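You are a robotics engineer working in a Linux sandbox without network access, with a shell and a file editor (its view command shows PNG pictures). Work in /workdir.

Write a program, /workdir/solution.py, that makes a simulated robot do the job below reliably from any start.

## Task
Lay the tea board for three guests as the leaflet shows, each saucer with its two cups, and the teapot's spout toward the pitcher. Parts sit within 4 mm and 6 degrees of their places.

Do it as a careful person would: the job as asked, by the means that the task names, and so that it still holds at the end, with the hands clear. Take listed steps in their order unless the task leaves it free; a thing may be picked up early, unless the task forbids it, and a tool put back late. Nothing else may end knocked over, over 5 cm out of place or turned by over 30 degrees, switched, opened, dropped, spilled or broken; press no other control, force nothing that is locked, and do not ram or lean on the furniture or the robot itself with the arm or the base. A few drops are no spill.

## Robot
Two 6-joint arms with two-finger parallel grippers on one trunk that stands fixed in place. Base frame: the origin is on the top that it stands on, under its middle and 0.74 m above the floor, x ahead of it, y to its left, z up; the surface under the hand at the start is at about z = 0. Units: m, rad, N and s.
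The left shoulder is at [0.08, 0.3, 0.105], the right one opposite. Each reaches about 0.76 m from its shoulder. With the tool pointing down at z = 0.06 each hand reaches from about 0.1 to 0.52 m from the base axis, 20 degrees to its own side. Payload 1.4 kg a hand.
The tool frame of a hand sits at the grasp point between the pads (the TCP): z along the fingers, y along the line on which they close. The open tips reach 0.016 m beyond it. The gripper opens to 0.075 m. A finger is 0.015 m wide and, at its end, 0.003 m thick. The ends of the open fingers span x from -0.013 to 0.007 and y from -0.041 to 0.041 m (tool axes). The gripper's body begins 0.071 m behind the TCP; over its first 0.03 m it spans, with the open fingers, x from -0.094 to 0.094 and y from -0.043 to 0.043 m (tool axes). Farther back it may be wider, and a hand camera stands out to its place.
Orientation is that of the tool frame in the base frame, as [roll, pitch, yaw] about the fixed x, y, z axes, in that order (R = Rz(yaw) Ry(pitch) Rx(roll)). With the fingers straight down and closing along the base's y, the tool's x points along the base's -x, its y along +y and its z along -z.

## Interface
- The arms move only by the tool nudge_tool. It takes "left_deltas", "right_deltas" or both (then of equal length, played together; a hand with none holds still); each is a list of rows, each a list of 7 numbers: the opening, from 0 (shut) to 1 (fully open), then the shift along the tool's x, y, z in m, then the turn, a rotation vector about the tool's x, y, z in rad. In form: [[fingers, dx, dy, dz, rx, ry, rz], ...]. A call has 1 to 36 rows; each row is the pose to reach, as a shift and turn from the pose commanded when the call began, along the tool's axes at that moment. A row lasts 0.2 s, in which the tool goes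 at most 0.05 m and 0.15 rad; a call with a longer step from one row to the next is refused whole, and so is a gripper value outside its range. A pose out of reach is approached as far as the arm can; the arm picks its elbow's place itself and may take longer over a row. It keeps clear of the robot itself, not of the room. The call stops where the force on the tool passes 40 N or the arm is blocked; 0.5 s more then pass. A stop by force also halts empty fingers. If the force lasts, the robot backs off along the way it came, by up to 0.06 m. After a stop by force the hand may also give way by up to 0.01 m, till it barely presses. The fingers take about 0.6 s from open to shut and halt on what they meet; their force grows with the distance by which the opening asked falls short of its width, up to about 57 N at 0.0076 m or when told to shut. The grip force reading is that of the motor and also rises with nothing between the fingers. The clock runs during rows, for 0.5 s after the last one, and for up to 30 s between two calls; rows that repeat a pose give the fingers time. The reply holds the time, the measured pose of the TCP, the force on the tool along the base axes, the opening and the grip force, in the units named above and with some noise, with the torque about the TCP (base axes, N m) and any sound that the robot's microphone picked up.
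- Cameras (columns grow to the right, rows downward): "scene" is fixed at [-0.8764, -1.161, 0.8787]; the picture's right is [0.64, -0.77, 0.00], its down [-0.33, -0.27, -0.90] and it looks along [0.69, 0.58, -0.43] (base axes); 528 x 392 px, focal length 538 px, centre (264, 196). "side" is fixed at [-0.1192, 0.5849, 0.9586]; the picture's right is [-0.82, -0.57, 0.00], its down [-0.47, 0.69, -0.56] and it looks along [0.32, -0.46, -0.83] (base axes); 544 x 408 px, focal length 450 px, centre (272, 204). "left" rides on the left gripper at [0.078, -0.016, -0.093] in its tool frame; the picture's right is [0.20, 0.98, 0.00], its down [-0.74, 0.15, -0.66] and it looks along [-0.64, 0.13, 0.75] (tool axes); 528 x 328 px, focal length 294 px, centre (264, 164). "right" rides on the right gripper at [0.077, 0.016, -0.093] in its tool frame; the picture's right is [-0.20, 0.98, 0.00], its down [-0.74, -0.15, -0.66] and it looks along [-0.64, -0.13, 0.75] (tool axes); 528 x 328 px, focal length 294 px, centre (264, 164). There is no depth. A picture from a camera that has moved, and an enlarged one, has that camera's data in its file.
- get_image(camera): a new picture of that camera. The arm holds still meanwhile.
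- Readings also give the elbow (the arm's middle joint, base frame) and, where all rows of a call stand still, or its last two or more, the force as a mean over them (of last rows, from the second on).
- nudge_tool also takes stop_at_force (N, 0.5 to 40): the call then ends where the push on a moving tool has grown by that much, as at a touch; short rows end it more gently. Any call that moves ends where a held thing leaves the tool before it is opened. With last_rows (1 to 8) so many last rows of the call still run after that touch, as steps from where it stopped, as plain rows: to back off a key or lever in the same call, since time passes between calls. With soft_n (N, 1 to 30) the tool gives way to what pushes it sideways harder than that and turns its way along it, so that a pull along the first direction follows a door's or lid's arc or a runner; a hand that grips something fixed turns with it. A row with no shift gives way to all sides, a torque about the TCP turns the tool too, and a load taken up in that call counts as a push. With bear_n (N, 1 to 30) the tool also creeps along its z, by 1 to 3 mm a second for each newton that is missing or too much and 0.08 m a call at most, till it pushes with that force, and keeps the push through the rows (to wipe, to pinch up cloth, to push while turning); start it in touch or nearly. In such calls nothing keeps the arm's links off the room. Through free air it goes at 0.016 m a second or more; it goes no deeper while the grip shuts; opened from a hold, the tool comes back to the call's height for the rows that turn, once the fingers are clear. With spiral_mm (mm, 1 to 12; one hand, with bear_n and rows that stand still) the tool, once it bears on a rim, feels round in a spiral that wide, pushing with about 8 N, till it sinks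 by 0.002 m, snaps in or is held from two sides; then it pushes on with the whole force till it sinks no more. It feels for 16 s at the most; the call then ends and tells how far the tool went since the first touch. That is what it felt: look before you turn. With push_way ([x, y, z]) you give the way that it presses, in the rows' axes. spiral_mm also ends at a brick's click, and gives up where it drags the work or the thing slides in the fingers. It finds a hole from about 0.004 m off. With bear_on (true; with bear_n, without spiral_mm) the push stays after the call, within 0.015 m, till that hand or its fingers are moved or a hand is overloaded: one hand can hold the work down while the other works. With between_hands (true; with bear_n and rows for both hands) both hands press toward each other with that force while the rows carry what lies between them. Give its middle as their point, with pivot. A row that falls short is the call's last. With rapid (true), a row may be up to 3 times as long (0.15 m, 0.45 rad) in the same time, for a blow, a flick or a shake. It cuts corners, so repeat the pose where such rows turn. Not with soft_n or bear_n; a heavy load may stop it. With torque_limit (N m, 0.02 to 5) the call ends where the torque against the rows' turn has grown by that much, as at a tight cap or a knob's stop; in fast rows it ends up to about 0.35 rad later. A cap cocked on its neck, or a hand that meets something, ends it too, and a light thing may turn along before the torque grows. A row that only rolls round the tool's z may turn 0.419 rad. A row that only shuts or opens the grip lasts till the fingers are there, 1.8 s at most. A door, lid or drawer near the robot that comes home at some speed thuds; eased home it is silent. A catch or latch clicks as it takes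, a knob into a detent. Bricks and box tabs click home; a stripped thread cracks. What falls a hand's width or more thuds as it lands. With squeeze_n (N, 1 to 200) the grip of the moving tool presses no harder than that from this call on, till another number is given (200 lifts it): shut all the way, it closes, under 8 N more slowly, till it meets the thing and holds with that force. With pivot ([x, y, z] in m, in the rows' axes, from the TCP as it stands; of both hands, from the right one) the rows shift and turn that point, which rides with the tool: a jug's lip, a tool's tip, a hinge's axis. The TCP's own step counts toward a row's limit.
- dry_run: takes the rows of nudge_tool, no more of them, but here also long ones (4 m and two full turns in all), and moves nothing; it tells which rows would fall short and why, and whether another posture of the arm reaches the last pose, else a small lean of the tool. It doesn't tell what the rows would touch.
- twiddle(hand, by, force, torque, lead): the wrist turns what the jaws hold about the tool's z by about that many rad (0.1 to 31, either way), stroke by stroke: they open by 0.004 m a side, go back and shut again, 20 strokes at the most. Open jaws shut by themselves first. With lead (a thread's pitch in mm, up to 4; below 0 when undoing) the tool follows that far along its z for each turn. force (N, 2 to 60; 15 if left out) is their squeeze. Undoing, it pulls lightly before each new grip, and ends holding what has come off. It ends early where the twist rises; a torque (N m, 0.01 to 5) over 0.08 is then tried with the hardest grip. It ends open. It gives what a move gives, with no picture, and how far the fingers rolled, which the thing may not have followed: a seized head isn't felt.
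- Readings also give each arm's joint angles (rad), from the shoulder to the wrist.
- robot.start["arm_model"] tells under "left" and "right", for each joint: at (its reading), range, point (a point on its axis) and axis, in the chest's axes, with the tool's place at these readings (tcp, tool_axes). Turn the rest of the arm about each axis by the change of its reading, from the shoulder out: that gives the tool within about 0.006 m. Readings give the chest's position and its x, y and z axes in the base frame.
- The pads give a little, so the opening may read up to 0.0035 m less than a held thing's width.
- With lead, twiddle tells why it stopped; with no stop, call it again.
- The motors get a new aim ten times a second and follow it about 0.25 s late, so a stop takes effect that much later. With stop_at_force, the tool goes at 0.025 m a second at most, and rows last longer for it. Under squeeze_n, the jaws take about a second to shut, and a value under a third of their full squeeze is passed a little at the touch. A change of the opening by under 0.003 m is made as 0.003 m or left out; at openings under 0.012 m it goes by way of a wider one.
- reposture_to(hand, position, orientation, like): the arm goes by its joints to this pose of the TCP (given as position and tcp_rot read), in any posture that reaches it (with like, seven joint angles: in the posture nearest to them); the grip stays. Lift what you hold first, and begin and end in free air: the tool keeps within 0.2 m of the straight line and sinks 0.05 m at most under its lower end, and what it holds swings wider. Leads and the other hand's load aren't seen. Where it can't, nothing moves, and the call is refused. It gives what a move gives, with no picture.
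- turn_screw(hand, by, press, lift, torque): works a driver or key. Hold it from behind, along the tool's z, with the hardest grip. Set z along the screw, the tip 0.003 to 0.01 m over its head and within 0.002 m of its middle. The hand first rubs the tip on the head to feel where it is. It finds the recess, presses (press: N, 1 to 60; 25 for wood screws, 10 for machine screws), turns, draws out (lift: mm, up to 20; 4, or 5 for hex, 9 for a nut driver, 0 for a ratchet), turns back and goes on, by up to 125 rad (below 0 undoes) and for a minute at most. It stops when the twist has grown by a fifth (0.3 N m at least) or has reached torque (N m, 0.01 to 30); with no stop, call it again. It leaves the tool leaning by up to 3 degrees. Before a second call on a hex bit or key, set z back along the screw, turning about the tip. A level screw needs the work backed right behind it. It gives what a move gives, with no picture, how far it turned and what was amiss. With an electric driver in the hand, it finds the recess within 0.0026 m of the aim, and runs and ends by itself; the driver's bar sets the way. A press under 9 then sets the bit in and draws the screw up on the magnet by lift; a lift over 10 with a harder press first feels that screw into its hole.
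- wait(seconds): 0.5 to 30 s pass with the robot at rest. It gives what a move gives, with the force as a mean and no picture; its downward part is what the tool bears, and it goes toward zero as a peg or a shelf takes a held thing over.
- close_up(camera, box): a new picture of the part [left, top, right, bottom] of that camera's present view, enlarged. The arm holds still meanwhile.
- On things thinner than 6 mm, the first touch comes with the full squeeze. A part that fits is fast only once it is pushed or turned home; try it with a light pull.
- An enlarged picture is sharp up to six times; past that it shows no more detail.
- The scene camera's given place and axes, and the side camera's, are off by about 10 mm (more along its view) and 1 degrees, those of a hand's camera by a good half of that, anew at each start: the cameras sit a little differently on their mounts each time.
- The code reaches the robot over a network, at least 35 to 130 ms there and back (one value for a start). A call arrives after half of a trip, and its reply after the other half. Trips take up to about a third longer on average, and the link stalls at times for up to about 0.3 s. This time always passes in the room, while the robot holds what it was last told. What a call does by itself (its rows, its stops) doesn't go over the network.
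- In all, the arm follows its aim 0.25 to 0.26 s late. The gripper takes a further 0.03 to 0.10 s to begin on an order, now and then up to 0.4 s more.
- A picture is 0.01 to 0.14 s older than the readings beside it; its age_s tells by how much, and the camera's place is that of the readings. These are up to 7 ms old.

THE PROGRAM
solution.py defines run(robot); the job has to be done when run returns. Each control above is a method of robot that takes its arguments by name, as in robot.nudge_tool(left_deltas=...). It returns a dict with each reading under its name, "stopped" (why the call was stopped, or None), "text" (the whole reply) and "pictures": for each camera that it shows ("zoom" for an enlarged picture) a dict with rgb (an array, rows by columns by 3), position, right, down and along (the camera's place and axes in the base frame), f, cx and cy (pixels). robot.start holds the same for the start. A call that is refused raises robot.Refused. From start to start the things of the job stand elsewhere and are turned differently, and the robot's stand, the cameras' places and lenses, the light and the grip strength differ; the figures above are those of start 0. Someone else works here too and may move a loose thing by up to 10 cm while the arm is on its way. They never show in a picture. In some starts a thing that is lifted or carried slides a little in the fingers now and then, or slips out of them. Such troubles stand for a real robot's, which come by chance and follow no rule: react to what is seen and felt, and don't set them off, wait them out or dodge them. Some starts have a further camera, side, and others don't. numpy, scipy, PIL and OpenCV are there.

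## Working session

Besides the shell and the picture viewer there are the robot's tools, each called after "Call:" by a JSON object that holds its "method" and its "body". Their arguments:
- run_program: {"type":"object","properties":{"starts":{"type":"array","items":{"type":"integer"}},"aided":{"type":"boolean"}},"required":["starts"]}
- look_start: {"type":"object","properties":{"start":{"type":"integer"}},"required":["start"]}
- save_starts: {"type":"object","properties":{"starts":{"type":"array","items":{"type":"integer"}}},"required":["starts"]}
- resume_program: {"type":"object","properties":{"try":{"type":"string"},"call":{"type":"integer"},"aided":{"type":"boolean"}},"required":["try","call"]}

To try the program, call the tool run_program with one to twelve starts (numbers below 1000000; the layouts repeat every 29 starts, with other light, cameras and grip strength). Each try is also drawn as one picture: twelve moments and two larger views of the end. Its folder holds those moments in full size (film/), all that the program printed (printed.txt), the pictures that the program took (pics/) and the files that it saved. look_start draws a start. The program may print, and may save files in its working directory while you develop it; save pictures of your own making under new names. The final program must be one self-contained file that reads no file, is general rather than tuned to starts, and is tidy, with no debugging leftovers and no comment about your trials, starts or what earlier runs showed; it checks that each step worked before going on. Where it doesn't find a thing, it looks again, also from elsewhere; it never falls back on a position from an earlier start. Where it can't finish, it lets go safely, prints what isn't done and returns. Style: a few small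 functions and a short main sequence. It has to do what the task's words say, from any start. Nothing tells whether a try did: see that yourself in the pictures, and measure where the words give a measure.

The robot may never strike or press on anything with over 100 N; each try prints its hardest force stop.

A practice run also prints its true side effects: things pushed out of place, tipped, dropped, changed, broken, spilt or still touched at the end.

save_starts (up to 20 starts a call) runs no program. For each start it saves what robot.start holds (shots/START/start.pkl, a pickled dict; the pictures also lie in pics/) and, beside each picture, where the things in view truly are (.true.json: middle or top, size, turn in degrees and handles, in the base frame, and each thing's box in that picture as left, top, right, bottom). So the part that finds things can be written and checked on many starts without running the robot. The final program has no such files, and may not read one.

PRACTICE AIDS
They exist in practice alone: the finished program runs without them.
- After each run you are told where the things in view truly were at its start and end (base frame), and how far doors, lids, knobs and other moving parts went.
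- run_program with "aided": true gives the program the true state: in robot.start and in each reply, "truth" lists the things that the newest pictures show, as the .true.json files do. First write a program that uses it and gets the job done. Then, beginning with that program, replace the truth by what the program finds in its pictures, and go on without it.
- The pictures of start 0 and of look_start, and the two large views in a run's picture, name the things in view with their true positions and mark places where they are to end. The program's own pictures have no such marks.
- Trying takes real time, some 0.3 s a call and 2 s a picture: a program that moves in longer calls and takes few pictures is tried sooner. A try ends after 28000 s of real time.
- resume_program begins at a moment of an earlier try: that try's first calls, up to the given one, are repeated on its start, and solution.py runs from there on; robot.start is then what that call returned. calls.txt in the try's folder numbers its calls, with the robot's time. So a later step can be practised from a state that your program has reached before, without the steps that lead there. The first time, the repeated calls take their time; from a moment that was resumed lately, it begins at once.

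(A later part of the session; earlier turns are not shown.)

Call:
{"method": "run_program", "body": {"starts": [3000,3001,3002,3003,3004,3005,3006,3007,2030,2031], "aided": true}}

```text
start 3000: the program ran to its end; ended at 1120 s after 752 calls; force stops 0; side effects: none; picture: runs/041_start3000/film.png
truly, at the start (base frame, m): drip pan middle [0.193, -0.031, 0.015], turned -134.0 degrees; bamboo grate middle [0.325, -0.076, 0.009], turned -75.0 degrees; clay teapot middle [0.465, -0.082, 0.031], turned -88.0 degrees; teapot infuser middle [0.124, -0.174, 0.024], turned 74.0 degrees; clay lid middle [0.346, -0.269, 0.016], turned 165.0 degrees; sharing pitcher middle [0.551, -0.025, 0.033], turned -95.0 degrees; copper strainer middle [0.56, -0.208, 0.01], turned -31.0 degrees; tool block middle [0.465, -0.244, 0.025], turned 148.0 degrees; bamboo scoop middle [0.529, 0.297, 0.006], turned 23.0 degrees; pot brush middle [0.552, 0.131, 0.006], turned -169.0 degrees; green oblong saucer middle [0.361, 0.471, 0.008], turned 89.0 degrees; green tasting cup middle [0.173, 0.271, 0.015], turned -146.0 degrees; green aroma cup middle [0.579, 0.603, 0.025], turned 127.0 degrees; white oblong saucer middle [0.513, 0.459, 0.008], turned -78.0 degrees; white tasting cup middle [0.295, 0.574, 0.015], turned -99.0 degrees; white aroma cup middle [0.652, 0.477, 0.025], turned 47.0 degrees
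truly, at the end (base frame, m): drip pan middle [0.417, 0.225, 0.023], turned -90.0 degrees; bamboo grate middle [0.418, 0.224, 0.041], turned -90.0 degrees; clay teapot middle [0.418, 0.222, 0.076], turned -91.0 degrees; teapot infuser middle [0.418, 0.224, 0.092], turned -168.0 degrees; clay lid middle [0.417, 0.224, 0.125], turned 46.0 degrees; sharing pitcher middle [0.417, 0.082, 0.053], turned -92.0 degrees; copper strainer middle [0.418, 0.081, 0.089], turned 4.0 degrees; tool block middle [0.418, 0.34, 0.039], turned 89.0 degrees; bamboo scoop middle [0.436, 0.34, 0.093], turned -92.0 degrees; pot brush middle [0.4, 0.34, 0.089], turned -88.0 degrees; green oblong saucer middle [0.316, 0.313, 0.029], turned -89.0 degrees; green tasting cup middle [0.317, 0.291, 0.046], turned 94.0 degrees; green aroma cup middle [0.316, 0.34, 0.056], turned 96.0 degrees; white oblong saucer middle [0.315, 0.2, 0.029], turned -90.0 degrees; white tasting cup middle [0.315, 0.178, 0.046], turned 170.0 degrees; white aroma cup middle [0.316, 0.226, 0.056], turned 44.0 degrees
The tea board is laid.

start 3001: the program ran to its end; ended at 1481 s after 891 calls; force stops 0; side effects: none; picture: runs/041_start3001/film.png
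truly, at the start (base frame, m): drip pan middle [0.163, -0.431, 0.015], turned -108.0 degrees; bamboo grate middle [0.154, -0.167, 0.009], turned -13.0 degrees; clay teapot middle [0.388, -0.379, 0.031], turned -116.0 degrees; teapot infuser middle [0.446, -0.516, 0.024], turned -103.0 degrees; clay lid middle [0.364, -0.51, 0.016], turned -88.0 degrees; sharing pitcher middle [0.546, -0.594, 0.033], turned -51.0 degrees; copper strainer middle [0.569, -0.419, 0.01], turned -154.0 degrees; tool block middle [0.363, -0.569, 0.025], turned 92.0 degrees; bamboo scoop middle [0.545, -0.023, 0.006], turned 6.0 degrees; pot brush middle [0.523, -0.177, 0.006], turned -177.0 degrees; green oblong saucer middle [0.349, 0.157, 0.008], turned -41.0 degrees; green tasting cup middle [0.469, 0.243, 0.015], turned 111.0 degrees; green aroma cup middle [0.343, 0.331, 0.025], turned 141.0 degrees; white oblong saucer middle [0.117, -0.026, 0.008], turned -35.0 degrees; white tasting cup middle [0.492, 0.341, 0.015], turned -95.0 degrees; white aroma cup middle [0.51, 0.126, 0.025], turned -115.0 degrees
truly, at the end (base frame, m): drip pan middle [0.417, -0.074, 0.023], turned 90.0 degrees; bamboo grate middle [0.416, -0.075, 0.041], turned 90.0 degrees; clay teapot middle [0.417, -0.077, 0.076], turned -91.0 degrees; teapot infuser middle [0.418, -0.075, 0.092], turned -73.0 degrees; clay lid middle [0.418, -0.075, 0.125], turned -38.0 degrees; sharing pitcher middle [0.417, -0.219, 0.053], turned -90.0 degrees; copper strainer middle [0.417, -0.22, 0.089], turned 179.0 degrees; tool block middle [0.417, 0.04, 0.039], turned 89.0 degrees; bamboo scoop middle [0.435, 0.04, 0.093], turned -91.0 degrees; pot brush middle [0.399, 0.041, 0.089], turned -92.0 degrees; green oblong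 saucer middle [0.315, 0.014, 0.029], turned -90.0 degrees; green tasting cup middle [0.315, -0.009, 0.046], turned -69.0 degrees; green aroma cup middle [0.316, 0.041, 0.056], turned -9.0 degrees; white oblong saucer middle [0.315, -0.099, 0.029], turned -90.0 degrees; white tasting cup middle [0.315, -0.12, 0.046], turned 61.0 degrees; white aroma cup middle [0.314, -0.072, 0.056], turned -126.0 degrees
The tea board is laid.

start 3002: the program ran to its end; ended at 2607 s after 1099 calls; force stops 0; side effects: none; picture: runs/041_start3002/film.png
truly, at the start (base frame, m): drip pan middle [0.194, 0.061, 0.015], turned -114.0 degrees; bamboo grate middle [0.207, -0.181, 0.009], turned 168.0 degrees; clay teapot middle [0.417, -0.186, 0.031], turned -94.0 degrees; teapot infuser middle [0.393, -0.322, 0.024], turned 172.0 degrees; clay lid middle [0.175, -0.072, 0.016], turned 34.0 degrees; sharing pitcher middle [0.545, -0.097, 0.033], turned -97.0 degrees; copper strainer middle [0.572, -0.232, 0.01], turned -105.0 degrees; tool block middle [0.566, -0.336, 0.025], turned -2.0 degrees; bamboo scoop middle [0.537, 0.203, 0.006], turned -16.0 degrees; pot brush middle [0.523, 0.019, 0.006], turned 177.0 degrees; green oblong saucer middle [0.159, 0.408, 0.008], turned -179.0 degrees; green tasting cup middle [0.641, 0.343, 0.015], turned 81.0 degrees; green aroma cup middle [0.615, 0.446, 0.025], turned -96.0 degrees; white oblong saucer middle [0.393, 0.498, 0.008], turned 52.0 degrees; white tasting cup middle [0.35, 0.348, 0.015], turned 156.0 degrees; white aroma cup middle [0.517, 0.521, 0.025], turned 22.0 degrees
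truly, at the end (base frame, m): drip pan middle [0.417, 0.125, 0.023], turned -91.0 degrees; bamboo grate middle [0.418, 0.125, 0.041], turned 90.0 degrees; clay teapot middle [0.418, 0.124, 0.076], turned -90.0 degrees; teapot infuser middle [0.418, 0.126, 0.092], turned -131.0 degrees; clay lid middle [0.417, 0.126, 0.125], turned 94.0 degrees; sharing pitcher middle [0.418, -0.018, 0.053], turned -90.0 degrees; copper strainer middle [0.419, -0.019, 0.089], turned -99.0 degrees; tool block middle [0.412, 0.254, 0.041], turned 31.0 degrees; bamboo scoop middle [0.398, 0.31, 0.039], turned 139.0 degrees; pot brush middle [0.203, 0.127, 0.006], turned -122.0 degrees; green oblong saucer middle [0.159, 0.408, 0.008], turned -179.0 degrees; green tasting cup middle [0.641, 0.343, 0.015], turned 81.0 degrees; green aroma cup middle [0.615, 0.446, 0.025], turned -96.0 degrees; white oblong saucer middle [0.393, 0.498, 0.008], turned 52.0 degrees; white tasting cup middle [0.346, 0.346, 0.015], turned 154.0 degrees; white aroma cup middle [0.517, 0.521, 0.025], turned 22.0 degrees
Stopped: dev limit
CRASH ": rows}, **options)
  File "solution.py", line 2386, in call
    if DEV["t"] > LIMIT: raise TimeoutError("dev limit")
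                         ^^^^^^^^^^^^^^^^^^^^^^^^^^^^^^^
TimeoutError: dev limit

start 3003: the program ran to its end; ended at 1904 s after 1000 calls; force stops 0; side effects: none; picture: runs/041_start3003/film.png
truly, at the start (base frame, m): drip pan middle [0.121, -0.029, 0.015], turned 106.0 degrees; bamboo grate middle [0.317, -0.493, 0.009], turned -16.0 degrees; clay teapot middle [0.344, -0.268, 0.031], turned -143.0 degrees; teapot infuser middle [0.583, -0.384, 0.024], turned 44.0 degrees; clay lid middle [0.3, -0.389, 0.016], turned -4.0 degrees; sharing pitcher middle [0.583, -0.294, 0.033], turned 175.0 degrees; copper strainer middle [0.488, -0.36, 0.01], turned -43.0 degrees; tool block middle [0.161, -0.363, 0.025], turned 103.0 degrees; bamboo scoop middle [0.559, 0.06, 0.006], turned 6.0 degrees; pot brush middle [0.548, -0.115, 0.006], turned -160.0 degrees; green oblong saucer middle [0.425, 0.378, 0.008], turned -25.0 degrees; green tasting cup middle [0.607, 0.234, 0.015], turned 171.0 degrees; green aroma cup middle [0.529, 0.281, 0.025], turned -75.0 degrees; white oblong saucer middle [0.206, 0.476, 0.008], turned -170.0 degrees; white tasting cup middle [0.455, 0.269, 0.015], turned 153.0 degrees; white aroma cup middle [0.302, 0.235, 0.025], turned 5.0 degrees
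truly, at the end (base frame, m): drip pan middle [0.418, 0.025, 0.023], turned 90.0 degrees; bamboo grate middle [0.418, 0.025, 0.041], turned 90.0 degrees; clay teapot middle [0.417, 0.024, 0.076], turned -90.0 degrees; teapot infuser middle [0.417, 0.025, 0.092], turned 103.0 degrees; clay lid middle [0.417, 0.024, 0.125], turned 25.0 degrees; sharing pitcher middle [0.417, -0.118, 0.053], turned -89.0 degrees; copper strainer middle [0.417, -0.119, 0.089], turned -13.0 degrees; tool block middle [0.416, 0.14, 0.039], turned 90.0 degrees; bamboo scoop middle [0.434, 0.139, 0.093], turned -90.0 degrees; pot brush middle [0.398, 0.14, 0.089], turned -88.0 degrees; green oblong saucer middle [0.316, 0.113, 0.029], turned -90.0 degrees; green tasting cup middle [0.316, 0.09, 0.046], turned 80.0 degrees; green aroma cup middle [0.317, 0.14, 0.056], turned 170.0 degrees; white oblong saucer middle [0.315, 0.0, 0.029], turned -90.0 degrees; white tasting cup middle [0.316, -0.021, 0.046], turned 53.0 degrees; white aroma cup middle [0.317, 0.027, 0.056], turned -56.0 degrees
The tea board is laid.

start 3004: the program ran to its end; ended at 1419 s after 871 calls; force stops 0; side effects: none; picture: runs/041_start3004/film.png
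truly, at the start (base frame, m): drip pan middle [0.124, -0.471, 0.015], turned -157.0 degrees; bamboo grate middle [0.286, -0.561, 0.009], turned -86.0 degrees; clay teapot middle [0.441, -0.533, 0.031], turned -100.0 degrees; teapot infuser middle [0.315, -0.703, 0.024], turned -1.0 degrees; clay lid middle [0.293, -0.784, 0.016], turned 171.0 degrees; sharing pitcher middle [0.616, -0.52, 0.033], turned -135.0 degrees; copper strainer middle [0.506, -0.672, 0.01], turned 114.0 degrees; tool block middle [0.198, -0.635, 0.025], turned 43.0 degrees; bamboo scoop middle [0.487, -0.146, 0.006], turned 14.0 degrees; pot brush middle [0.483, -0.344, 0.006], turned 166.0 degrees; green oblong saucer middle [0.281, 0.097, 0.008], turned 24.0 degrees; green tasting cup middle [0.519, 0.064, 0.015], turned -64.0 degrees; green aroma cup middle [0.164, -0.084, 0.025], turned -107.0 degrees; white oblong saucer middle [0.381, 0.015, 0.008], turned -89.0 degrees; white tasting cup middle [0.422, 0.162, 0.015], turned -93.0 degrees; white aroma cup middle [0.52, 0.199, 0.025], turned -145.0 degrees
truly, at the end (base frame, m): drip pan middle [0.367, -0.225, 0.023], turned 90.0 degrees; bamboo grate middle [0.368, -0.226, 0.041], turned 90.0 degrees; clay teapot middle [0.368, -0.228, 0.076], turned -89.0 degrees; teapot infuser middle [0.368, -0.227, 0.092], turned 57.0 degrees; clay lid middle [0.368, -0.226, 0.125], turned -117.0 degrees; sharing pitcher middle [0.366, -0.367, 0.053], turned -90.0 degrees; copper strainer middle [0.366, -0.367, 0.089], turned 146.0 degrees; tool block middle [0.366, -0.11, 0.039], turned 90.0 degrees; bamboo scoop middle [0.384, -0.11, 0.093], turned -90.0 degrees; pot brush middle [0.349, -0.111, 0.089], turned -90.0 degrees; green oblong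 saucer middle [0.265, -0.136, 0.029], turned -91.0 degrees; green tasting cup middle [0.265, -0.157, 0.046], turned 14.0 degrees; green aroma cup middle [0.265, -0.11, 0.056], turned -138.0 degrees; white oblong saucer middle [0.265, -0.25, 0.029], turned -91.0 degrees; white tasting cup middle [0.264, -0.273, 0.046], turned -59.0 degrees; white aroma cup middle [0.267, -0.224, 0.056], turned 126.0 degrees
The tea board is laid.

start 3005: the program ran to its end; ended at 1998 s after 1101 calls; force stops 0; side effects: none; picture: runs/041_start3005/film.png
truly, at the start (base frame, m): drip pan middle [0.009, -0.154, 0.015], turned -146.0 degrees; bamboo grate middle [0.233, -0.242, 0.009], turned 18.0 degrees; clay teapot middle [0.45, -0.239, 0.031], turned -83.0 degrees; teapot infuser middle [0.325, -0.455, 0.024], turned -97.0 degrees; clay lid middle [0.229, -0.406, 0.016], turned 88.0 degrees; sharing pitcher middle [0.613, -0.245, 0.033], turned 100.0 degrees; copper strainer middle [0.591, -0.395, 0.01], turned -123.0 degrees; tool block middle [0.402, -0.374, 0.025], turned -129.0 degrees; bamboo scoop middle [0.472, 0.115, 0.006], turned -4.0 degrees; pot brush middle [0.482, -0.081, 0.006], turned 176.0 degrees; green oblong saucer middle [0.148, 0.046, 0.008], turned -81.0 degrees; green tasting cup middle [0.537, 0.338, 0.015], turned 164.0 degrees; green aroma cup middle [0.409, 0.467, 0.025], turned 80.0 degrees; white oblong saucer middle [0.429, 0.327, 0.008], turned -129.0 degrees; white tasting cup middle [0.162, 0.509, 0.015], turned 28.0 degrees; white aroma cup middle [0.506, 0.457, 0.025], turned 179.0 degrees
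truly, at the end (base frame, m): drip pan middle [0.367, 0.076, 0.023], turned -91.0 degrees; bamboo grate middle [0.368, 0.075, 0.041], turned 89.0 degrees; clay teapot middle [0.368, 0.073, 0.076], turned -90.0 degrees; teapot infuser middle [0.368, 0.075, 0.092], turned -7.0 degrees; clay lid middle [0.367, 0.074, 0.125], turned 148.0 degrees; sharing pitcher middle [0.368, -0.068, 0.053], turned -89.0 degrees; copper strainer middle [0.369, -0.069, 0.089], turned -153.0 degrees; tool block middle [0.368, 0.19, 0.039], turned -90.0 degrees; bamboo scoop middle [0.386, 0.19, 0.093], turned -90.0 degrees; pot brush middle [0.349, 0.19, 0.089], turned -90.0 degrees; green oblong saucer middle [0.266, 0.162, 0.029], turned -90.0 degrees; green tasting cup middle [0.266, 0.139, 0.046], turned 12.0 degrees; green aroma cup middle [0.267, 0.189, 0.056], turned 14.0 degrees; white oblong saucer middle [0.266, 0.049, 0.029], turned -90.0 degrees; white tasting cup middle [0.266, 0.026, 0.046], turned -92.0 degrees; white aroma cup middle [0.266, 0.076, 0.056], turned -40.0 degrees
The tea board is laid.

start 3006: the program ran to its end; ended at 1494 s after 772 calls; force stops 0; side effects: none; picture: runs/041_start3006/film.png
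truly, at the start (base frame, m): drip pan middle [0.276, -0.174, 0.015], turned -98.0 degrees; bamboo grate middle [0.361, -0.177, 0.009], turned -89.0 degrees; clay teapot middle [0.457, -0.212, 0.031], turned 92.0 degrees; teapot infuser middle [0.086, -0.145, 0.024], turned 111.0 degrees; clay lid middle [0.269, -0.419, 0.016], turned 158.0 degrees; sharing pitcher middle [0.59, -0.248, 0.033], turned -148.0 degrees; copper strainer middle [0.349, -0.322, 0.01], turned 133.0 degrees; tool block middle [0.169, 0.036, 0.025], turned 3.0 degrees; bamboo scoop middle [0.527, 0.128, 0.006], turned -12.0 degrees; pot brush middle [0.524, -0.058, 0.006], turned 176.0 degrees; green oblong saucer middle [0.24, 0.341, 0.008], turned 166.0 degrees; green tasting cup middle [0.602, 0.389, 0.015], turned -156.0 degrees; green aroma cup middle [0.168, 0.181, 0.025], turned 84.0 degrees; white oblong saucer middle [0.438, 0.365, 0.008], turned -152.0 degrees; white tasting cup middle [0.214, 0.433, 0.015], turned -154.0 degrees; white aroma cup middle [0.362, 0.491, 0.025], turned 29.0 degrees
truly, at the end (base frame, m): drip pan middle [0.417, 0.124, 0.023], turned -91.0 degrees; bamboo grate middle [0.418, 0.125, 0.041], turned -91.0 degrees; clay teapot middle [0.418, 0.123, 0.076], turned -91.0 degrees; teapot infuser middle [0.418, 0.125, 0.092], turned 79.0 degrees; clay lid middle [0.418, 0.126, 0.125], turned -141.0 degrees; sharing pitcher middle [0.417, -0.017, 0.053], turned -91.0 degrees; copper strainer middle [0.417, -0.017, 0.089], turned -167.0 degrees; tool block middle [0.418, 0.24, 0.039], turned 90.0 degrees; bamboo scoop middle [0.436, 0.239, 0.093], turned -90.0 degrees; pot brush middle [0.4, 0.24, 0.089], turned -90.0 degrees; green oblong saucer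 middle [0.316, 0.212, 0.029], turned -90.0 degrees; green tasting cup middle [0.316, 0.19, 0.046], turned 115.0 degrees; green aroma cup middle [0.316, 0.238, 0.056], turned 84.0 degrees; white oblong saucer middle [0.316, 0.1, 0.029], turned -90.0 degrees; white tasting cup middle [0.316, 0.078, 0.046], turned 117.0 degrees; white aroma cup middle [0.317, 0.127, 0.056], turned -31.0 degrees
The tea board is laid.

start 3007: the program ran to its end; ended at 2285 s after 897 calls; force stops 0; side effects: none; picture: runs/041_start3007/film.png
truly, at the start (base frame, m): drip pan middle [0.158, -0.048, 0.015], turned 148.0 degrees; bamboo grate middle [0.321, -0.215, 0.009], turned -96.0 degrees; clay teapot middle [0.453, -0.17, 0.031], turned -85.0 degrees; teapot infuser middle [0.546, -0.39, 0.024], turned -138.0 degrees; clay lid middle [0.241, -0.403, 0.016], turned 173.0 degrees; sharing pitcher middle [0.453, -0.326, 0.033], turned -56.0 degrees; copper strainer middle [0.584, -0.23, 0.01], turned 50.0 degrees; tool block middle [0.126, -0.189, 0.025], turned 75.0 degrees; bamboo scoop middle [0.516, 0.19, 0.006], turned -8.0 degrees; pot brush middle [0.513, 0.031, 0.006], turned -169.0 degrees; green oblong saucer middle [0.346, 0.388, 0.008], turned 74.0 degrees; green tasting cup middle [0.57, 0.315, 0.015], turned -135.0 degrees; green aroma cup middle [0.16, 0.403, 0.025], turned -53.0 degrees; white oblong saucer middle [0.099, 0.162, 0.008], turned 21.0 degrees; white tasting cup middle [0.461, 0.52, 0.015], turned -69.0 degrees; white aroma cup middle [0.329, 0.534, 0.025], turned 73.0 degrees
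truly, at the end (base frame, m): drip pan middle [0.418, 0.125, 0.023], turned 90.0 degrees; bamboo grate middle [0.417, 0.125, 0.041], turned -90.0 degrees; clay teapot middle [0.417, 0.124, 0.076], turned -88.0 degrees; teapot infuser middle [0.418, 0.126, 0.092], turned -108.0 degrees; clay lid middle [0.418, 0.126, 0.125], turned -37.0 degrees; sharing pitcher middle [0.418, -0.018, 0.053], turned -90.0 degrees; copper strainer middle [0.419, -0.017, 0.089], turned 51.0 degrees; tool block middle [0.416, 0.24, 0.039], turned 90.0 degrees; bamboo scoop middle [0.496, 0.177, 0.031], turned 92.0 degrees; pot brush middle [0.513, 0.031, 0.006], turned -169.0 degrees; green oblong saucer middle [0.346, 0.388, 0.008], turned 74.0 degrees; green tasting cup middle [0.57, 0.315, 0.015], turned -135.0 degrees; green aroma cup middle [0.16, 0.403, 0.025], turned -53.0 degrees; white oblong saucer middle [0.099, 0.162, 0.008], turned 21.0 degrees; white tasting cup middle [0.461, 0.52, 0.015], turned -69.0 degrees; white aroma cup middle [0.329, 0.534, 0.025], turned 73.0 degrees
Stopped: the scoop is not to be seen
Not in place: scoop, brush, green saucer, white saucer, blue saucer, green aroma cup, white aroma cup, blue aroma cup, green tasting cup, white tasting cup, blue tasting cup

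start 2030: the program ran to its end; ended at 1206 s after 401 calls; force stops 0; side effects: none; picture: runs/041_start2030/film.png
truly, at the start (base frame, m): drip pan middle [0.109, -0.139, 0.015], turned -58.0 degrees; bamboo grate middle [0.347, -0.286, 0.009], turned -87.0 degrees; clay teapot middle [0.453, -0.303, 0.031], turned -87.0 degrees; teapot infuser middle [0.221, -0.316, 0.024], turned -46.0 degrees; clay lid middle [0.455, -0.476, 0.016], turned 39.0 degrees; sharing pitcher middle [0.631, -0.267, 0.033], turned 41.0 degrees; copper strainer middle [0.569, -0.358, 0.01], turned -78.0 degrees; tool block middle [0.226, -0.484, 0.025], turned -129.0 degrees; bamboo scoop middle [0.541, 0.027, 0.006], turned -14.0 degrees; pot brush middle [0.541, -0.134, 0.006], turned -160.0 degrees; green oblong saucer middle [0.193, 0.207, 0.008], turned -120.0 degrees; green tasting cup middle [0.611, 0.285, 0.015], turned 112.0 degrees; green aroma cup middle [0.387, 0.404, 0.025], turned -120.0 degrees; white oblong saucer middle [0.518, 0.293, 0.008], turned 106.0 degrees; white tasting cup middle [0.369, 0.326, 0.015], turned 76.0 degrees; white aroma cup middle [0.624, 0.404, 0.025], turned 13.0 degrees
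truly, at the end (base frame, m): drip pan middle [0.109, -0.139, 0.015], turned -58.0 degrees; bamboo grate middle [0.347, -0.286, 0.009], turned -87.0 degrees; clay teapot middle [0.453, -0.303, 0.031], turned -87.0 degrees; teapot infuser middle [0.22, -0.316, 0.024], turned -46.0 degrees; clay lid middle [0.455, -0.476, 0.016], turned 39.0 degrees; sharing pitcher middle [0.631, -0.267, 0.033], turned 41.0 degrees; copper strainer middle [0.569, -0.358, 0.01], turned -78.0 degrees; tool block middle [0.416, 0.14, 0.039], turned -90.0 degrees; bamboo scoop middle [0.554, 0.232, 0.016], turned 26.0 degrees; pot brush middle [0.541, -0.134, 0.006], turned -160.0 degrees; green oblong saucer middle [0.193, 0.207, 0.008], turned -120.0 degrees; green tasting cup middle [0.611, 0.285, 0.015], turned 112.0 degrees; green aroma cup middle [0.387, 0.404, 0.025], turned -120.0 degrees; white oblong saucer middle [0.518, 0.293, 0.008], turned 106.0 degrees; white tasting cup middle [0.369, 0.326, 0.015], turned 76.0 degrees; white aroma cup middle [0.624, 0.404, 0.025], turned 13.0 degrees
Stopped: dev limit
CRASH ": rows}, **options)
  File "solution.py", line 2386, in call
    if DEV["t"] > LIMIT: raise TimeoutError("dev limit")
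                         ^^^^^^^^^^^^^^^^^^^^^^^^^^^^^^^
TimeoutError: dev limit

start 2031: the program ran to its end; ended at 1203 s after 530 calls; force stops 0; side effects: gongfu scoop is still touched; picture: runs/041_start2031/film.png
truly, at the start (base frame, m): drip pan middle [0.219, -0.392, 0.015], turned 138.0 degrees; bamboo grate middle [0.353, -0.359, 0.009], turned -86.0 degrees; clay teapot middle [0.458, -0.374, 0.031], turned -83.0 degrees; teapot infuser middle [0.333, -0.596, 0.024], turned -152.0 degrees; clay lid middle [0.518, -0.562, 0.016], turned -24.0 degrees; sharing pitcher middle [0.341, -0.498, 0.033], turned -101.0 degrees; copper strainer middle [0.598, -0.469, 0.01], turned -58.0 degrees; tool block middle [0.249, -0.499, 0.025], turned 107.0 degrees; bamboo scoop middle [0.521, -0.011, 0.006], turned 4.0 degrees; pot brush middle [0.517, -0.195, 0.006], turned -178.0 degrees; green oblong saucer middle [0.195, -0.047, 0.008], turned -10.0 degrees; green tasting cup middle [0.199, 0.12, 0.015], turned 102.0 degrees; green aroma cup middle [0.494, 0.291, 0.025], turned -70.0 degrees; white oblong saucer middle [0.105, 0.109, 0.008], turned 60.0 degrees; white tasting cup middle [0.377, 0.189, 0.015], turned 27.0 degrees; white aroma cup middle [0.674, 0.226, 0.025], turned -50.0 degrees
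truly, at the end (base frame, m): drip pan middle [0.418, -0.075, 0.023], turned -90.0 degrees; bamboo grate middle [0.353, -0.359, 0.009], turned -86.0 degrees; clay teapot middle [0.458, -0.374, 0.031], turned -83.0 degrees; teapot infuser middle [0.333, -0.596, 0.024], turned -152.0 degrees; clay lid middle [0.518, -0.562, 0.016], turned -24.0 degrees; sharing pitcher middle [0.341, -0.498, 0.033], turned -101.0 degrees; copper strainer middle [0.598, -0.469, 0.01], turned -58.0 degrees; tool block middle [0.392, 0.038, 0.055], turned 89.0 degrees; bamboo scoop middle [0.397, 0.037, 0.129], turned -1.0 degrees; pot brush middle [0.517, -0.195, 0.006], turned -178.0 degrees; green oblong saucer middle [0.195, -0.047, 0.008], turned -10.0 degrees; green tasting cup middle [0.199, 0.12, 0.015], turned 102.0 degrees; green aroma cup middle [0.494, 0.292, 0.025], turned -69.0 degrees; white oblong saucer middle [0.105, 0.109, 0.008], turned 60.0 degrees; white tasting cup middle [0.377, 0.189, 0.015], turned 26.0 degrees; white aroma cup middle [0.674, 0.226, 0.025], turned -50.0 degrees
Stopped: dev limit
CRASH ": rows}, **options)
  File "solution.py", line 2386, in call
    if DEV["t"] > LIMIT: raise TimeoutError("dev limit")
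                         ^^^^^^^^^^^^^^^^^^^^^^^^^^^^^^^
TimeoutError: dev limit
```

```bash
cd /workdir/runs; ls 041_start3002; grep -v -e STOP -e "see " -e circle -e "^.*grasp" -e "^.*find " 041_start3002/log.txt | awk '/PLAN block/{f=1} f' | cut -c1-190 | head -110
```

```text
calls.txt
events.pkl
film
film.png
log.txt
looks.pkl
pics
printed.txt
rec.pkl
searches.pkl
solution.py
[482 796s] PLAN block 3.9 right tilt -10 -10 at [ 562.5 -344.7    0. ] ('spot', array([162.2, 103.3]))
[491 815s] TROUBLE it slipped out of the fingers
[493 818s] SEARCH block
[505 840s] FOUND block [ 533.4 -212.5   13.6] 90 fallen truth ([0.537, -0.204, 0.015], 90)
[505 840s] RIGHT block 90 [ 533.4 -212.5   13.6] 2.1 right w66 50 > 40 up 0 [ 331.3 -218.8]
[519 882s] ASIDE block
[519 882s] SEARCH block
[526 900s] FOUND block [ 331.4 -216.8   25. ] 0 table truth ([0.335, -0.209, 0.025], 0)
[526 900s] PLAN block 2.0 left tilt 50 50 at [ 331.3 -216.8   -0. ] 
[530 935s] TROUBLE the block is not where it was
[530 935s] SEARCH block
[545 977s] FOUND block [ 419.  -203.3   24.9] 0 table truth ([0.422, -0.195, 0.025], 0)
[545 977s] PLAN block 2.1 left tilt 60 60 at [ 419.  -203.3   -0.1] 
[566 1031s] lower [ 0.3  0.6 13.6  0.3  0.3 -0.4] F [-1.3 -1.4  0.2] gap 28.8 stray [0.4 0.5]
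[572 1036s] down [-0.5  0.4 -0.1 -0.  -0.2 -0.1] F [-0.5 -0.2  1.8] gap 28.8 stray [-0.6  0.4]
[577 1039s] PLACED block [-0.6  0.4 -0.6 -0.1 -0.1  0.2] stray [-0.6  0.4]
[577 1039s] PLAN scoop 3.5 left tilt 0 0 at [516.8 128.5   5.4] ('spot', array([525.5, 201.7]))
[593 1061s] ASIDE scoop
[593 1061s] PLAN scoop 1.7 left tilt -35 55 at [525.4 201.9   6.1] 
[610 1081s] lower [-0.2 -0.2 43.9  0.1 -0.1  0.1] F [ 0.6 -0.9  0.8] gap 11.5 stray [-0.9 -0.2]
[618 1089s] down [ 1.9  0.4 -0.   0.1  0.4 -0. ] F [-0.8 -0.2  1.4] gap 11.5 stray [1.7 0.4]
[623 1093s] PLACED scoop [-0.3  0.2 -0.2 -0.  -0.  -0.3] stray [ 0.  -0.2]
[623 1093s] PLAN brush 3.5 left tilt 30 30 at [524.2  75.8   5.4] ('spot', array([205.8, 157. ]))
[637 1119s] ASIDE brush
[637 1119s] PLAN brush 3.5 left tilt 10 10 at [206.6 155.9   6.1] ('spot', array([521.8, 222.4]))
[654 1148s] ASIDE brush
[654 1148s] PLAN brush 1.8 left tilt -25 65 at [521.9 221.5   6. ] 
[664 1167s] INJECT drop brush [389.7 234.5 194.4]
[665 1169s] TROUBLE injected drop
[665 1169s] SEARCH brush
[673 1187s] seated? brush True 79/0.85/0.30
[673 1187s] FOUND brush [404.6 233.5  78.2] 70 fallen truth ([0.42, 0.24, 0.118], 20)
[673 1187s] RIGHT brush 70 [404.6 233.5  78.2] 1.1 left w12 50 > 20 up 0 [231.1 135.8]
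[677 1217s] TROUBLE the brush has to be taken in another way
[677 1217s] RIGHT brush 65 [412.9 231.9 118.4] 1.5 left w12 45 > 20 up 0 [101.3 130.8]
[679 1220s] TROUBLE the brush has to be taken in another way
[679 1220s] RIGHT brush 61 [403.3 229.7 121.7] 1.8 left w12 76 > 15 up 0 [444.6 329.3]
[681 1224s] TROUBLE the brush has to be taken in another way
[681 1224s] RIGHT brush 55 [400.5 227.9 122.9] 1.7 left w12 21 > 35 up 0 [  70.8 -145.4]
[691 1238s] TROUBLE the fingers missed the brush
[691 1238s] SEARCH brush
[697 1247s] seated? brush None 44/0.73/0.53
[709 1280s] seated? brush True 73/0.70/0.50 116/0.70/0.70
[709 1280s] FOUND brush [408.  233.6  85.4] 77 seat truth ([0.42, 0.24, 0.118], 20)
[709 1280s] PLAN brush 3.7 left tilt 37 50 at [392.8 235.1  22.2] 
[711 1286s] TROUBLE the brush has to be taken in another way
[711 1286s] PLAN brush 4.4 right tilt 69 0 at [407.4 231.2 119.4] ('spot', array([ 424.9, -220.4]))
[723 1311s] TROUBLE the fingers missed the brush
[723 1311s] SEARCH brush
[733 1340s] seated? brush True 76/0.85/0.50
[733 1340s] FOUND brush [409.2 232.4  90.5] 71 seat truth ([0.42, 0.24, 0.118], 20)
[733 1340s] PLAN brush 4.3 left tilt 61 80 at [388.2 234.4  29. ] 
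[737 1354s] TROUBLE the brush has to be taken in another way
[737 1354s] PLAN brush 5.1 left tilt 67 -5 at [418.4 231.8 136.4] ('spot', array([514.7, 281.2]))
[746 1367s] TROUBLE the fingers missed the brush
[746 1367s] SEARCH brush
[754 1385s] seated? brush True 48/0.92/0.45 77/0.63/0.47
[754 1385s] FOUND brush [407.  233.3  85.5] 77 seat truth ([0.42, 0.24, 0.118], 20)
[754 1385s] PLAN brush 4.7 left tilt -26 -30 at [392.4 233.9  22.1] 
[767 1408s] TROUBLE the brush has shifted in the fingers
[774 1422s] TROUBLE the brush is not where it was
[774 1422s] PLAN brush 3.7 left tilt 45 -45 at [441.7 318.1   6. ] 
[795 1448s] lower [ 1.2 -2.4 46.  -0.9 -0.3  0.2] F [-1.5  1.5  8.9] gap 11.5 stray [4.5 0.3]
[807 1462s] TROUBLE the brush has shifted in the fingers
[807 1462s] route tight 4 4
[814 1478s] TROUBLE the brush is not where it was
[814 1478s] SEARCH brush
[829 1539s] route tight 3 3
[831 1549s] FOUND brush [426.3 356.4   6. ] 0 table truth ([0.428, 0.362, 0.006], 90)
[831 1549s] PLAN brush 2.8 left tilt 30 -62 at [472.3 310.5   6. ] 
[831 1549s] route tight 3 4
[833 1584s] TROUBLE the brush has to be taken in another way
[833 1584s] PLAN brush 3.8 left tilt -20 69 at [472.3 310.7   5.9] 
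[846 1608s] TROUBLE the block is not where it was
[853 1622s] ASIDE brush
[853 1622s] SEARCH block
[863 1653s] seated? block False 147/0.54/0.87 61/0.63/0.92 173/0.43/0.89
[863 1653s] FOUND block [413.1 247.8  38.3] 91 fallen truth ([0.412, 0.254, 0.041], 90)
[863 1653s] PLAN none scoop [np.float64(inf), np.float64(inf)] [387.4 249.8  29.1]
[863 1653s] PLAN none scoop [np.float64(inf), np.float64(inf)] [387.4 249.8  29.1]
[863 1653s] TROUBLE no hand can take the scoop
[863 1653s] SEARCH scoop
[870 1701s] seated? scoop True 67/0.54/0.02
[1098 2605s] NOT FOUND scoop [ -6.4 737.1   6. ] 0 table truth ([0.398, 0.31, 0.039], 92)
  File "solution.py", line 2427, in dumped_views
    for view in plain_views(job, *a):
                ~~~~~~~~~~~^^^^^^^^^
  File "solution.py", line 2039, in views_of
    self.travel(arm, posture)
    ~~~~~~~~~~~^^^^^^^^^^^^^^
  File "solution.py", line 1987, in travel
    arm.follow(*plan_route(self.world, arm, posture))
    ~~~~~~~~~~^^^^^^^^^^^^^^^^^^^^^^^^^^^^^^^^^^^^^^^
  File "solution.py", line 1561, in follow
    if self.play([step_of(inv(self.reading) @ pose) for pose in poses[k:k + 30]]):
       ~~~~~~~~~^^^^^^^^^^^^^^^^^^^^^^^^^^^^^^^^^^^^^^^^^^^^^^^^^^^^^^^^^^^^^^^^^
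  File "solution.py", line 1542, in play
    reply = self.robot.nudge_tool(**{self.side + "_deltas": rows}, **options)
  File "solution.py", line 2386, in call
    if DEV["t"] > LIMIT: raise TimeoutError("dev limit")
                         ^^^^^^^^^^^^^^^^^^^^^^^^^^^^^^^
TimeoutError: dev limit

[1099 2607s] Traceback (most recent call last):
  File "solution.py", line 2435, in run
    try: plain_run(Recorder(robot))
         ~~~~~~~~~^^^^^^^^^^^^^^^^^
  File "solution.py", line 2306, in run
    job.finish()
    ~~~~~~~~~~^^
```

```bash
cd /workdir/runs; grep -v -e STOP -e "see " -e circle -e "^.*grasp" -e "^.*find " 041_start3007/log.txt | awk '/PLAN scoop/{f=1} f' | cut -c1-190 | head -40
```

```text
[433 685s] PLAN scoop 4.2 left tilt 20 20 at [505.6 123.4   5.7] ('spot', array([128.2,  81.4]))
[447 709s] ASIDE scoop
[447 709s] PLAN scoop 1.7 left tilt -35 55 at [128.6  81.7   6. ] 
[456 731s] INJECT drop scoop [422.3 246.2 184.2]
[457 732s] TROUBLE injected drop
[457 732s] SEARCH scoop
[463 746s] seated? scoop False 95/0.58/0.28 82/0.56/0.00
[768 1705s] seated? scoop False 247/0.27/0.00
[896 2282s] NOT FOUND scoop [ 186.4 -536.8    6. ] 0 table truth ([0.496, 0.177, 0.031], 118)
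  File "solution.py", line 2299, in run
    job.lay()
    ~~~~~~~^^
  File "solution.py", line 2244, in lay
    self.step()
    ~~~~~~~~~^^
  File "solution.py", line 2227, in step
    self.search(thing)
    ~~~~~~~~~~~^^^^^^^
  File "solution.py", line 2453, in dumped_search
    try: return plain_search(job, thing)
                ~~~~~~~~~~~~^^^^^^^^^^^^
  File "solution.py", line 2401, in call
    try: return plain(self, *a, **k)
                ~~~~~^^^^^^^^^^^^^^^
  File "solution.py", line 2061, in search
    raise Missing(f"the {thing.name} is not to be seen")
<run_path>.Missing: the scoop is not to be seen

[897 2284s] END real 3677 cpu 752 rss 416
```

```bash
cd /workdir/runs; grep -v -e STOP -e "see " -e circle -e "^.*grasp" -e "^.*find " -e "^ " 041_start2031/log.txt | awk '/INJECT/{f=1} f' | cut -c1-170 | head -70; echo; grep -e INJECT -e FOUND -e RESULT -e TROUBLE -e ROLLED 041_start2030/log.txt | cut -c1-150
```

```text
[126 228s] INJECT drop [350.2 127.3 115.6]
[129 235s] SEARCH scoop
[135 250s] FOUND scoop [364.5 116.4   6. ] 0 table truth ([0.364, 0.114, 0.006], 90)
[135 250s] PLAN scoop 2.8 left tilt 5 5 at [430.3 137.    6. ] ('spot', array([269.2, 120.6]))
[143 279s] INJECT drop [289.1 345.9 110.2]
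[146 286s] SEARCH scoop
[152 298s] FOUND scoop [306.7 337.1   6. ] 0 table truth ([0.309, 0.334, 0.006], 90)
[152 298s] PLAN scoop 3.3 left tilt 20 20 at [370.  309.6   6. ] ('spot', array([269.2, 120.6]))
[160 328s] INJECT drop [329.3 219.  129.3]
[163 336s] SEARCH scoop
[177 370s] FOUND scoop [290.1 248.3   8.6] 3 fallen truth ([0.291, 0.243, 0.01], 87)
[177 370s] ROLLED -91
[177 370s] PLAN scoop 1.7 left tilt -32 55 twist 0 > 0 at [329.3 305.1   5.5] 
[177 370s] PLAN scoop 1.7 left tilt -32 55 twist 0 > 1 at [329.3 305.1   5.5] 
[177 370s] PLAN scoop 3.5 left tilt -22 -25 twist 0 > 2 at [329.3 305.1   5.5] ('spot', array([ 131.7, -194.4]))
[198 418s] lower [ 0.1  0.3 43.3  0.1 -0.2  0.1] F [0.3 0.6 1.2] gap 11.3 stray [-0.3 -0.3]
[205 424s] down [-0.6 -1.1  1.8 -0.1 -0.5 -0.3] F [ 0.4 -0.6  2.1] gap 11.3 stray [-1.3 -1.7]
[210 427s] PLACED scoop [-0.1  0.1  0.   0.1  0.  -0.4] stray [-0.3 -0.7]
[212 431s] RESULT twist 0 seen True [([0.434, 0.039, 0.093], -90.0)]
[212 431s] PLAN scoop 1.2 left tilt 55 55 at [435.4  45.7  23.7] 
[221 446s] INJECT drop [293.7 200.1 113.1]
[224 452s] SEARCH scoop
[237 486s] FOUND scoop [321.2 231.9   6. ] 0 table truth ([0.322, 0.226, 0.006], 90)
[237 486s] PLAN scoop 2.6 left tilt -15 75 at [257.4 205.6   6. ] 
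[247 531s] INJECT drop [424.2 198.4  98.3]
[250 539s] SEARCH scoop
[263 568s] FOUND scoop [466.3 212.5   6.7] 2 fallen truth ([0.467, 0.204, 0.006], 90)
[263 568s] ROLLED 180
[263 568s] PLAN scoop 7.0 left tilt 8 10 twist 0 > 1 at [438.  149.5   4.6] ('spot', array([563. , 253.9]))
[263 568s] PLAN scoop 7.1 left tilt 3 5 twist 0 > -1 at [438.  149.5   4.6] ('spot', array([ 113.9, -109.4]))
[263 568s] PLAN scoop 6.3 left tilt 3 5 twist 0 > 2 at [438.  149.5   4.6] ('spot', array([269.2, 120.6]))
[277 615s] ASIDE scoop
[277 615s] PLAN scoop 1.8 left tilt 40 -50 twist 1 > 1 at [563.2 254.4   6.5] 
[277 615s] PLAN scoop 3.5 left tilt 30 30 twist 1 > -1 at [563.2 254.4   6.5] ('spot', array([ 226.9, -268.8]))
[277 615s] PLAN scoop 2.8 left tilt 10 10 twist 1 > 2 at [563.2 254.4   6.5] ('spot', array([269.2, 120.6]))
[294 638s] lower [-0.2 -0.4 43.7  0.   0.3  0.2] F [ 1.4 -1.3 -0.1] gap 11.2 stray [ 6.3 -0.6]
[305 653s] blocked [-0.3  0.5  4.1 -1.1  5.6 -0.6] F [-0.2 -1.1 -1.8] gap 11.2 stray [4.5 1.7]
[312 660s] lower [ 0.3  0.3 43.4  0.2  0.   0. ] F [ 0.7 -1.  -1. ] gap 11.2 stray [1.4 0.6]
[324 674s] blocked [-0.6 -3.3 -0.9 -5.6  2.1 -0.2] F [ 3.1  0.8 -0.1] gap 11.2 stray [ 0.3 -3. ]
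[332 681s] lower [ 1.7  1.3 43.1 -0.  -0.2 -0.2] F [-3.1  0.  -0.6] gap 11.2 stray [ 0.9 -2.3]
[339 687s] down [-0.4 -0.3 -0.4  2.2 -0.9  0.3] F [-2.2 -0.1 -0.2] gap 11.2 stray [-1.5 -3. ]
[344 691s] PLACED scoop [-0.3  0.  -0.   0.  -0.4  0.3] stray [-0.6 -0.1]
[344 691s] PLAN scoop 1.4 right tilt 55 56 twist 1 > 0 at [435.3  47.1  23.5] 
[344 691s] PLAN scoop 1.2 right tilt 55 56 twist 1 > 1 at [435.3  47.1  23.5] 
[344 691s] PLAN scoop 3.2 right tilt 65 -25 twist 1 > -1 at [435.3  47.1  23.5] ('spot', array([  62.9, -146.2]))
[344 691s] PLAN scoop 1.4 left tilt 60 59 twist 1 > 1 at [435.3  47.1  23.5] 
[344 691s] PLAN scoop 3.3 left tilt 70 -20 twist 1 > -1 at [435.3  47.1  23.5] ('spot', array([ 103.8, -145.7]))
[344 691s] PLAN scoop 1.4 left tilt 60 59 twist 1 > 2 at [435.3  47.1  23.5] 
[344 691s] PLAN scoop 1.0 left tilt 45 45 twist 1 > 0 at [435.3  47.1  23.5] 
[344 691s] PLAN scoop 1.0 left tilt 45 45 twist 1 > 1 at [435.3  47.1  23.5] 
[344 691s] PLAN scoop 1.1 right tilt 45 45 twist 1 > 2 at [435.3  47.1  23.5] 
[344 691s] PLAN scoop 1.4 right tilt 55 56 twist 1 > 0 at [435.3  47.1  23.5] 
[344 691s] PLAN scoop 1.2 right tilt 55 56 twist 1 > 1 at [435.3  47.1  23.5] 
[344 691s] PLAN scoop 3.2 right tilt 65 -25 twist 1 > -1 at [435.3  47.1  23.5] ('spot', array([  62.9, -146.2]))
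[344 691s] PLAN scoop 1.4 left tilt 60 59 twist 1 > 1 at [435.3  47.1  23.5] 
[344 691s] PLAN scoop 3.3 left tilt 70 -20 twist 1 > -1 at [435.3  47.1  23.5] ('spot', array([ 103.8, -145.7]))
[344 691s] PLAN scoop 1.4 left tilt 60 59 twist 1 > 2 at [435.3  47.1  23.5] 
[344 691s] PLAN scoop 1.0 left tilt 45 45 twist 1 > 0 at [435.3  47.1  23.5] 
[344 691s] PLAN scoop 1.0 left tilt 45 45 twist 1 > 1 at [435.3  47.1  23.5] 
[344 691s] PLAN scoop 1.1 right tilt 45 45 twist 1 > 2 at [435.3  47.1  23.5] 
[344 691s] PLAN scoop 1.4 right tilt 55 56 twist 1 > 0 at [435.3  47.1  23.5] 
[344 691s] PLAN scoop 1.2 right tilt 55 56 twist 1 > 1 at [435.3  47.1  23.5] 
[344 691s] PLAN scoop 3.2 right tilt 65 -25 twist 1 > -1 at [435.3  47.1  23.5] ('spot', array([  62.9, -146.2]))
[344 691s] PLAN scoop 1.4 left tilt 60 59 twist 1 > 1 at [435.3  47.1  23.5] 
[344 691s] PLAN scoop 3.3 left tilt 70 -20 twist 1 > -1 at [435.3  47.1  23.5] ('spot', array([ 103.8, -145.7]))
[344 691s] PLAN scoop 1.4 left tilt 60 59 twist 1 > 2 at [435.3  47.1  23.5] 
[344 691s] PLAN scoop 1.0 left tilt 45 45 twist 1 > 0 at [435.3  47.1  23.5] 
[344 691s] PLAN scoop 1.0 left tilt 45 45 twist 1 > 1 at [435.3  47.1  23.5] 
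[344 691s] PLAN scoop 1.1 right tilt 45 45 twist 1 > 2 at [435.3  47.1  23.5] 
[346 726s] TROUBLE the scoop has to be taken in another way

[98 178s] INJECT drop [ 252.3 -201.2  138.8]
[108 204s] FOUND scoop [ 251.1 -318.9   10.7] 3 fallen truth ([0.249, -0.321, 0.01], 87)
[108 204s] ROLLED -92
[162 297s] RESULT twist 0 seen True [([0.434, 0.139, 0.093], -92.0)]
[172 311s] INJECT drop [481.8 242.5 132.1]
[400 1202s] NOT FOUND scoop [ 804.1 -326.7    6. ] 0 table truth ([0.554, 0.232, 0.016], 104)
```

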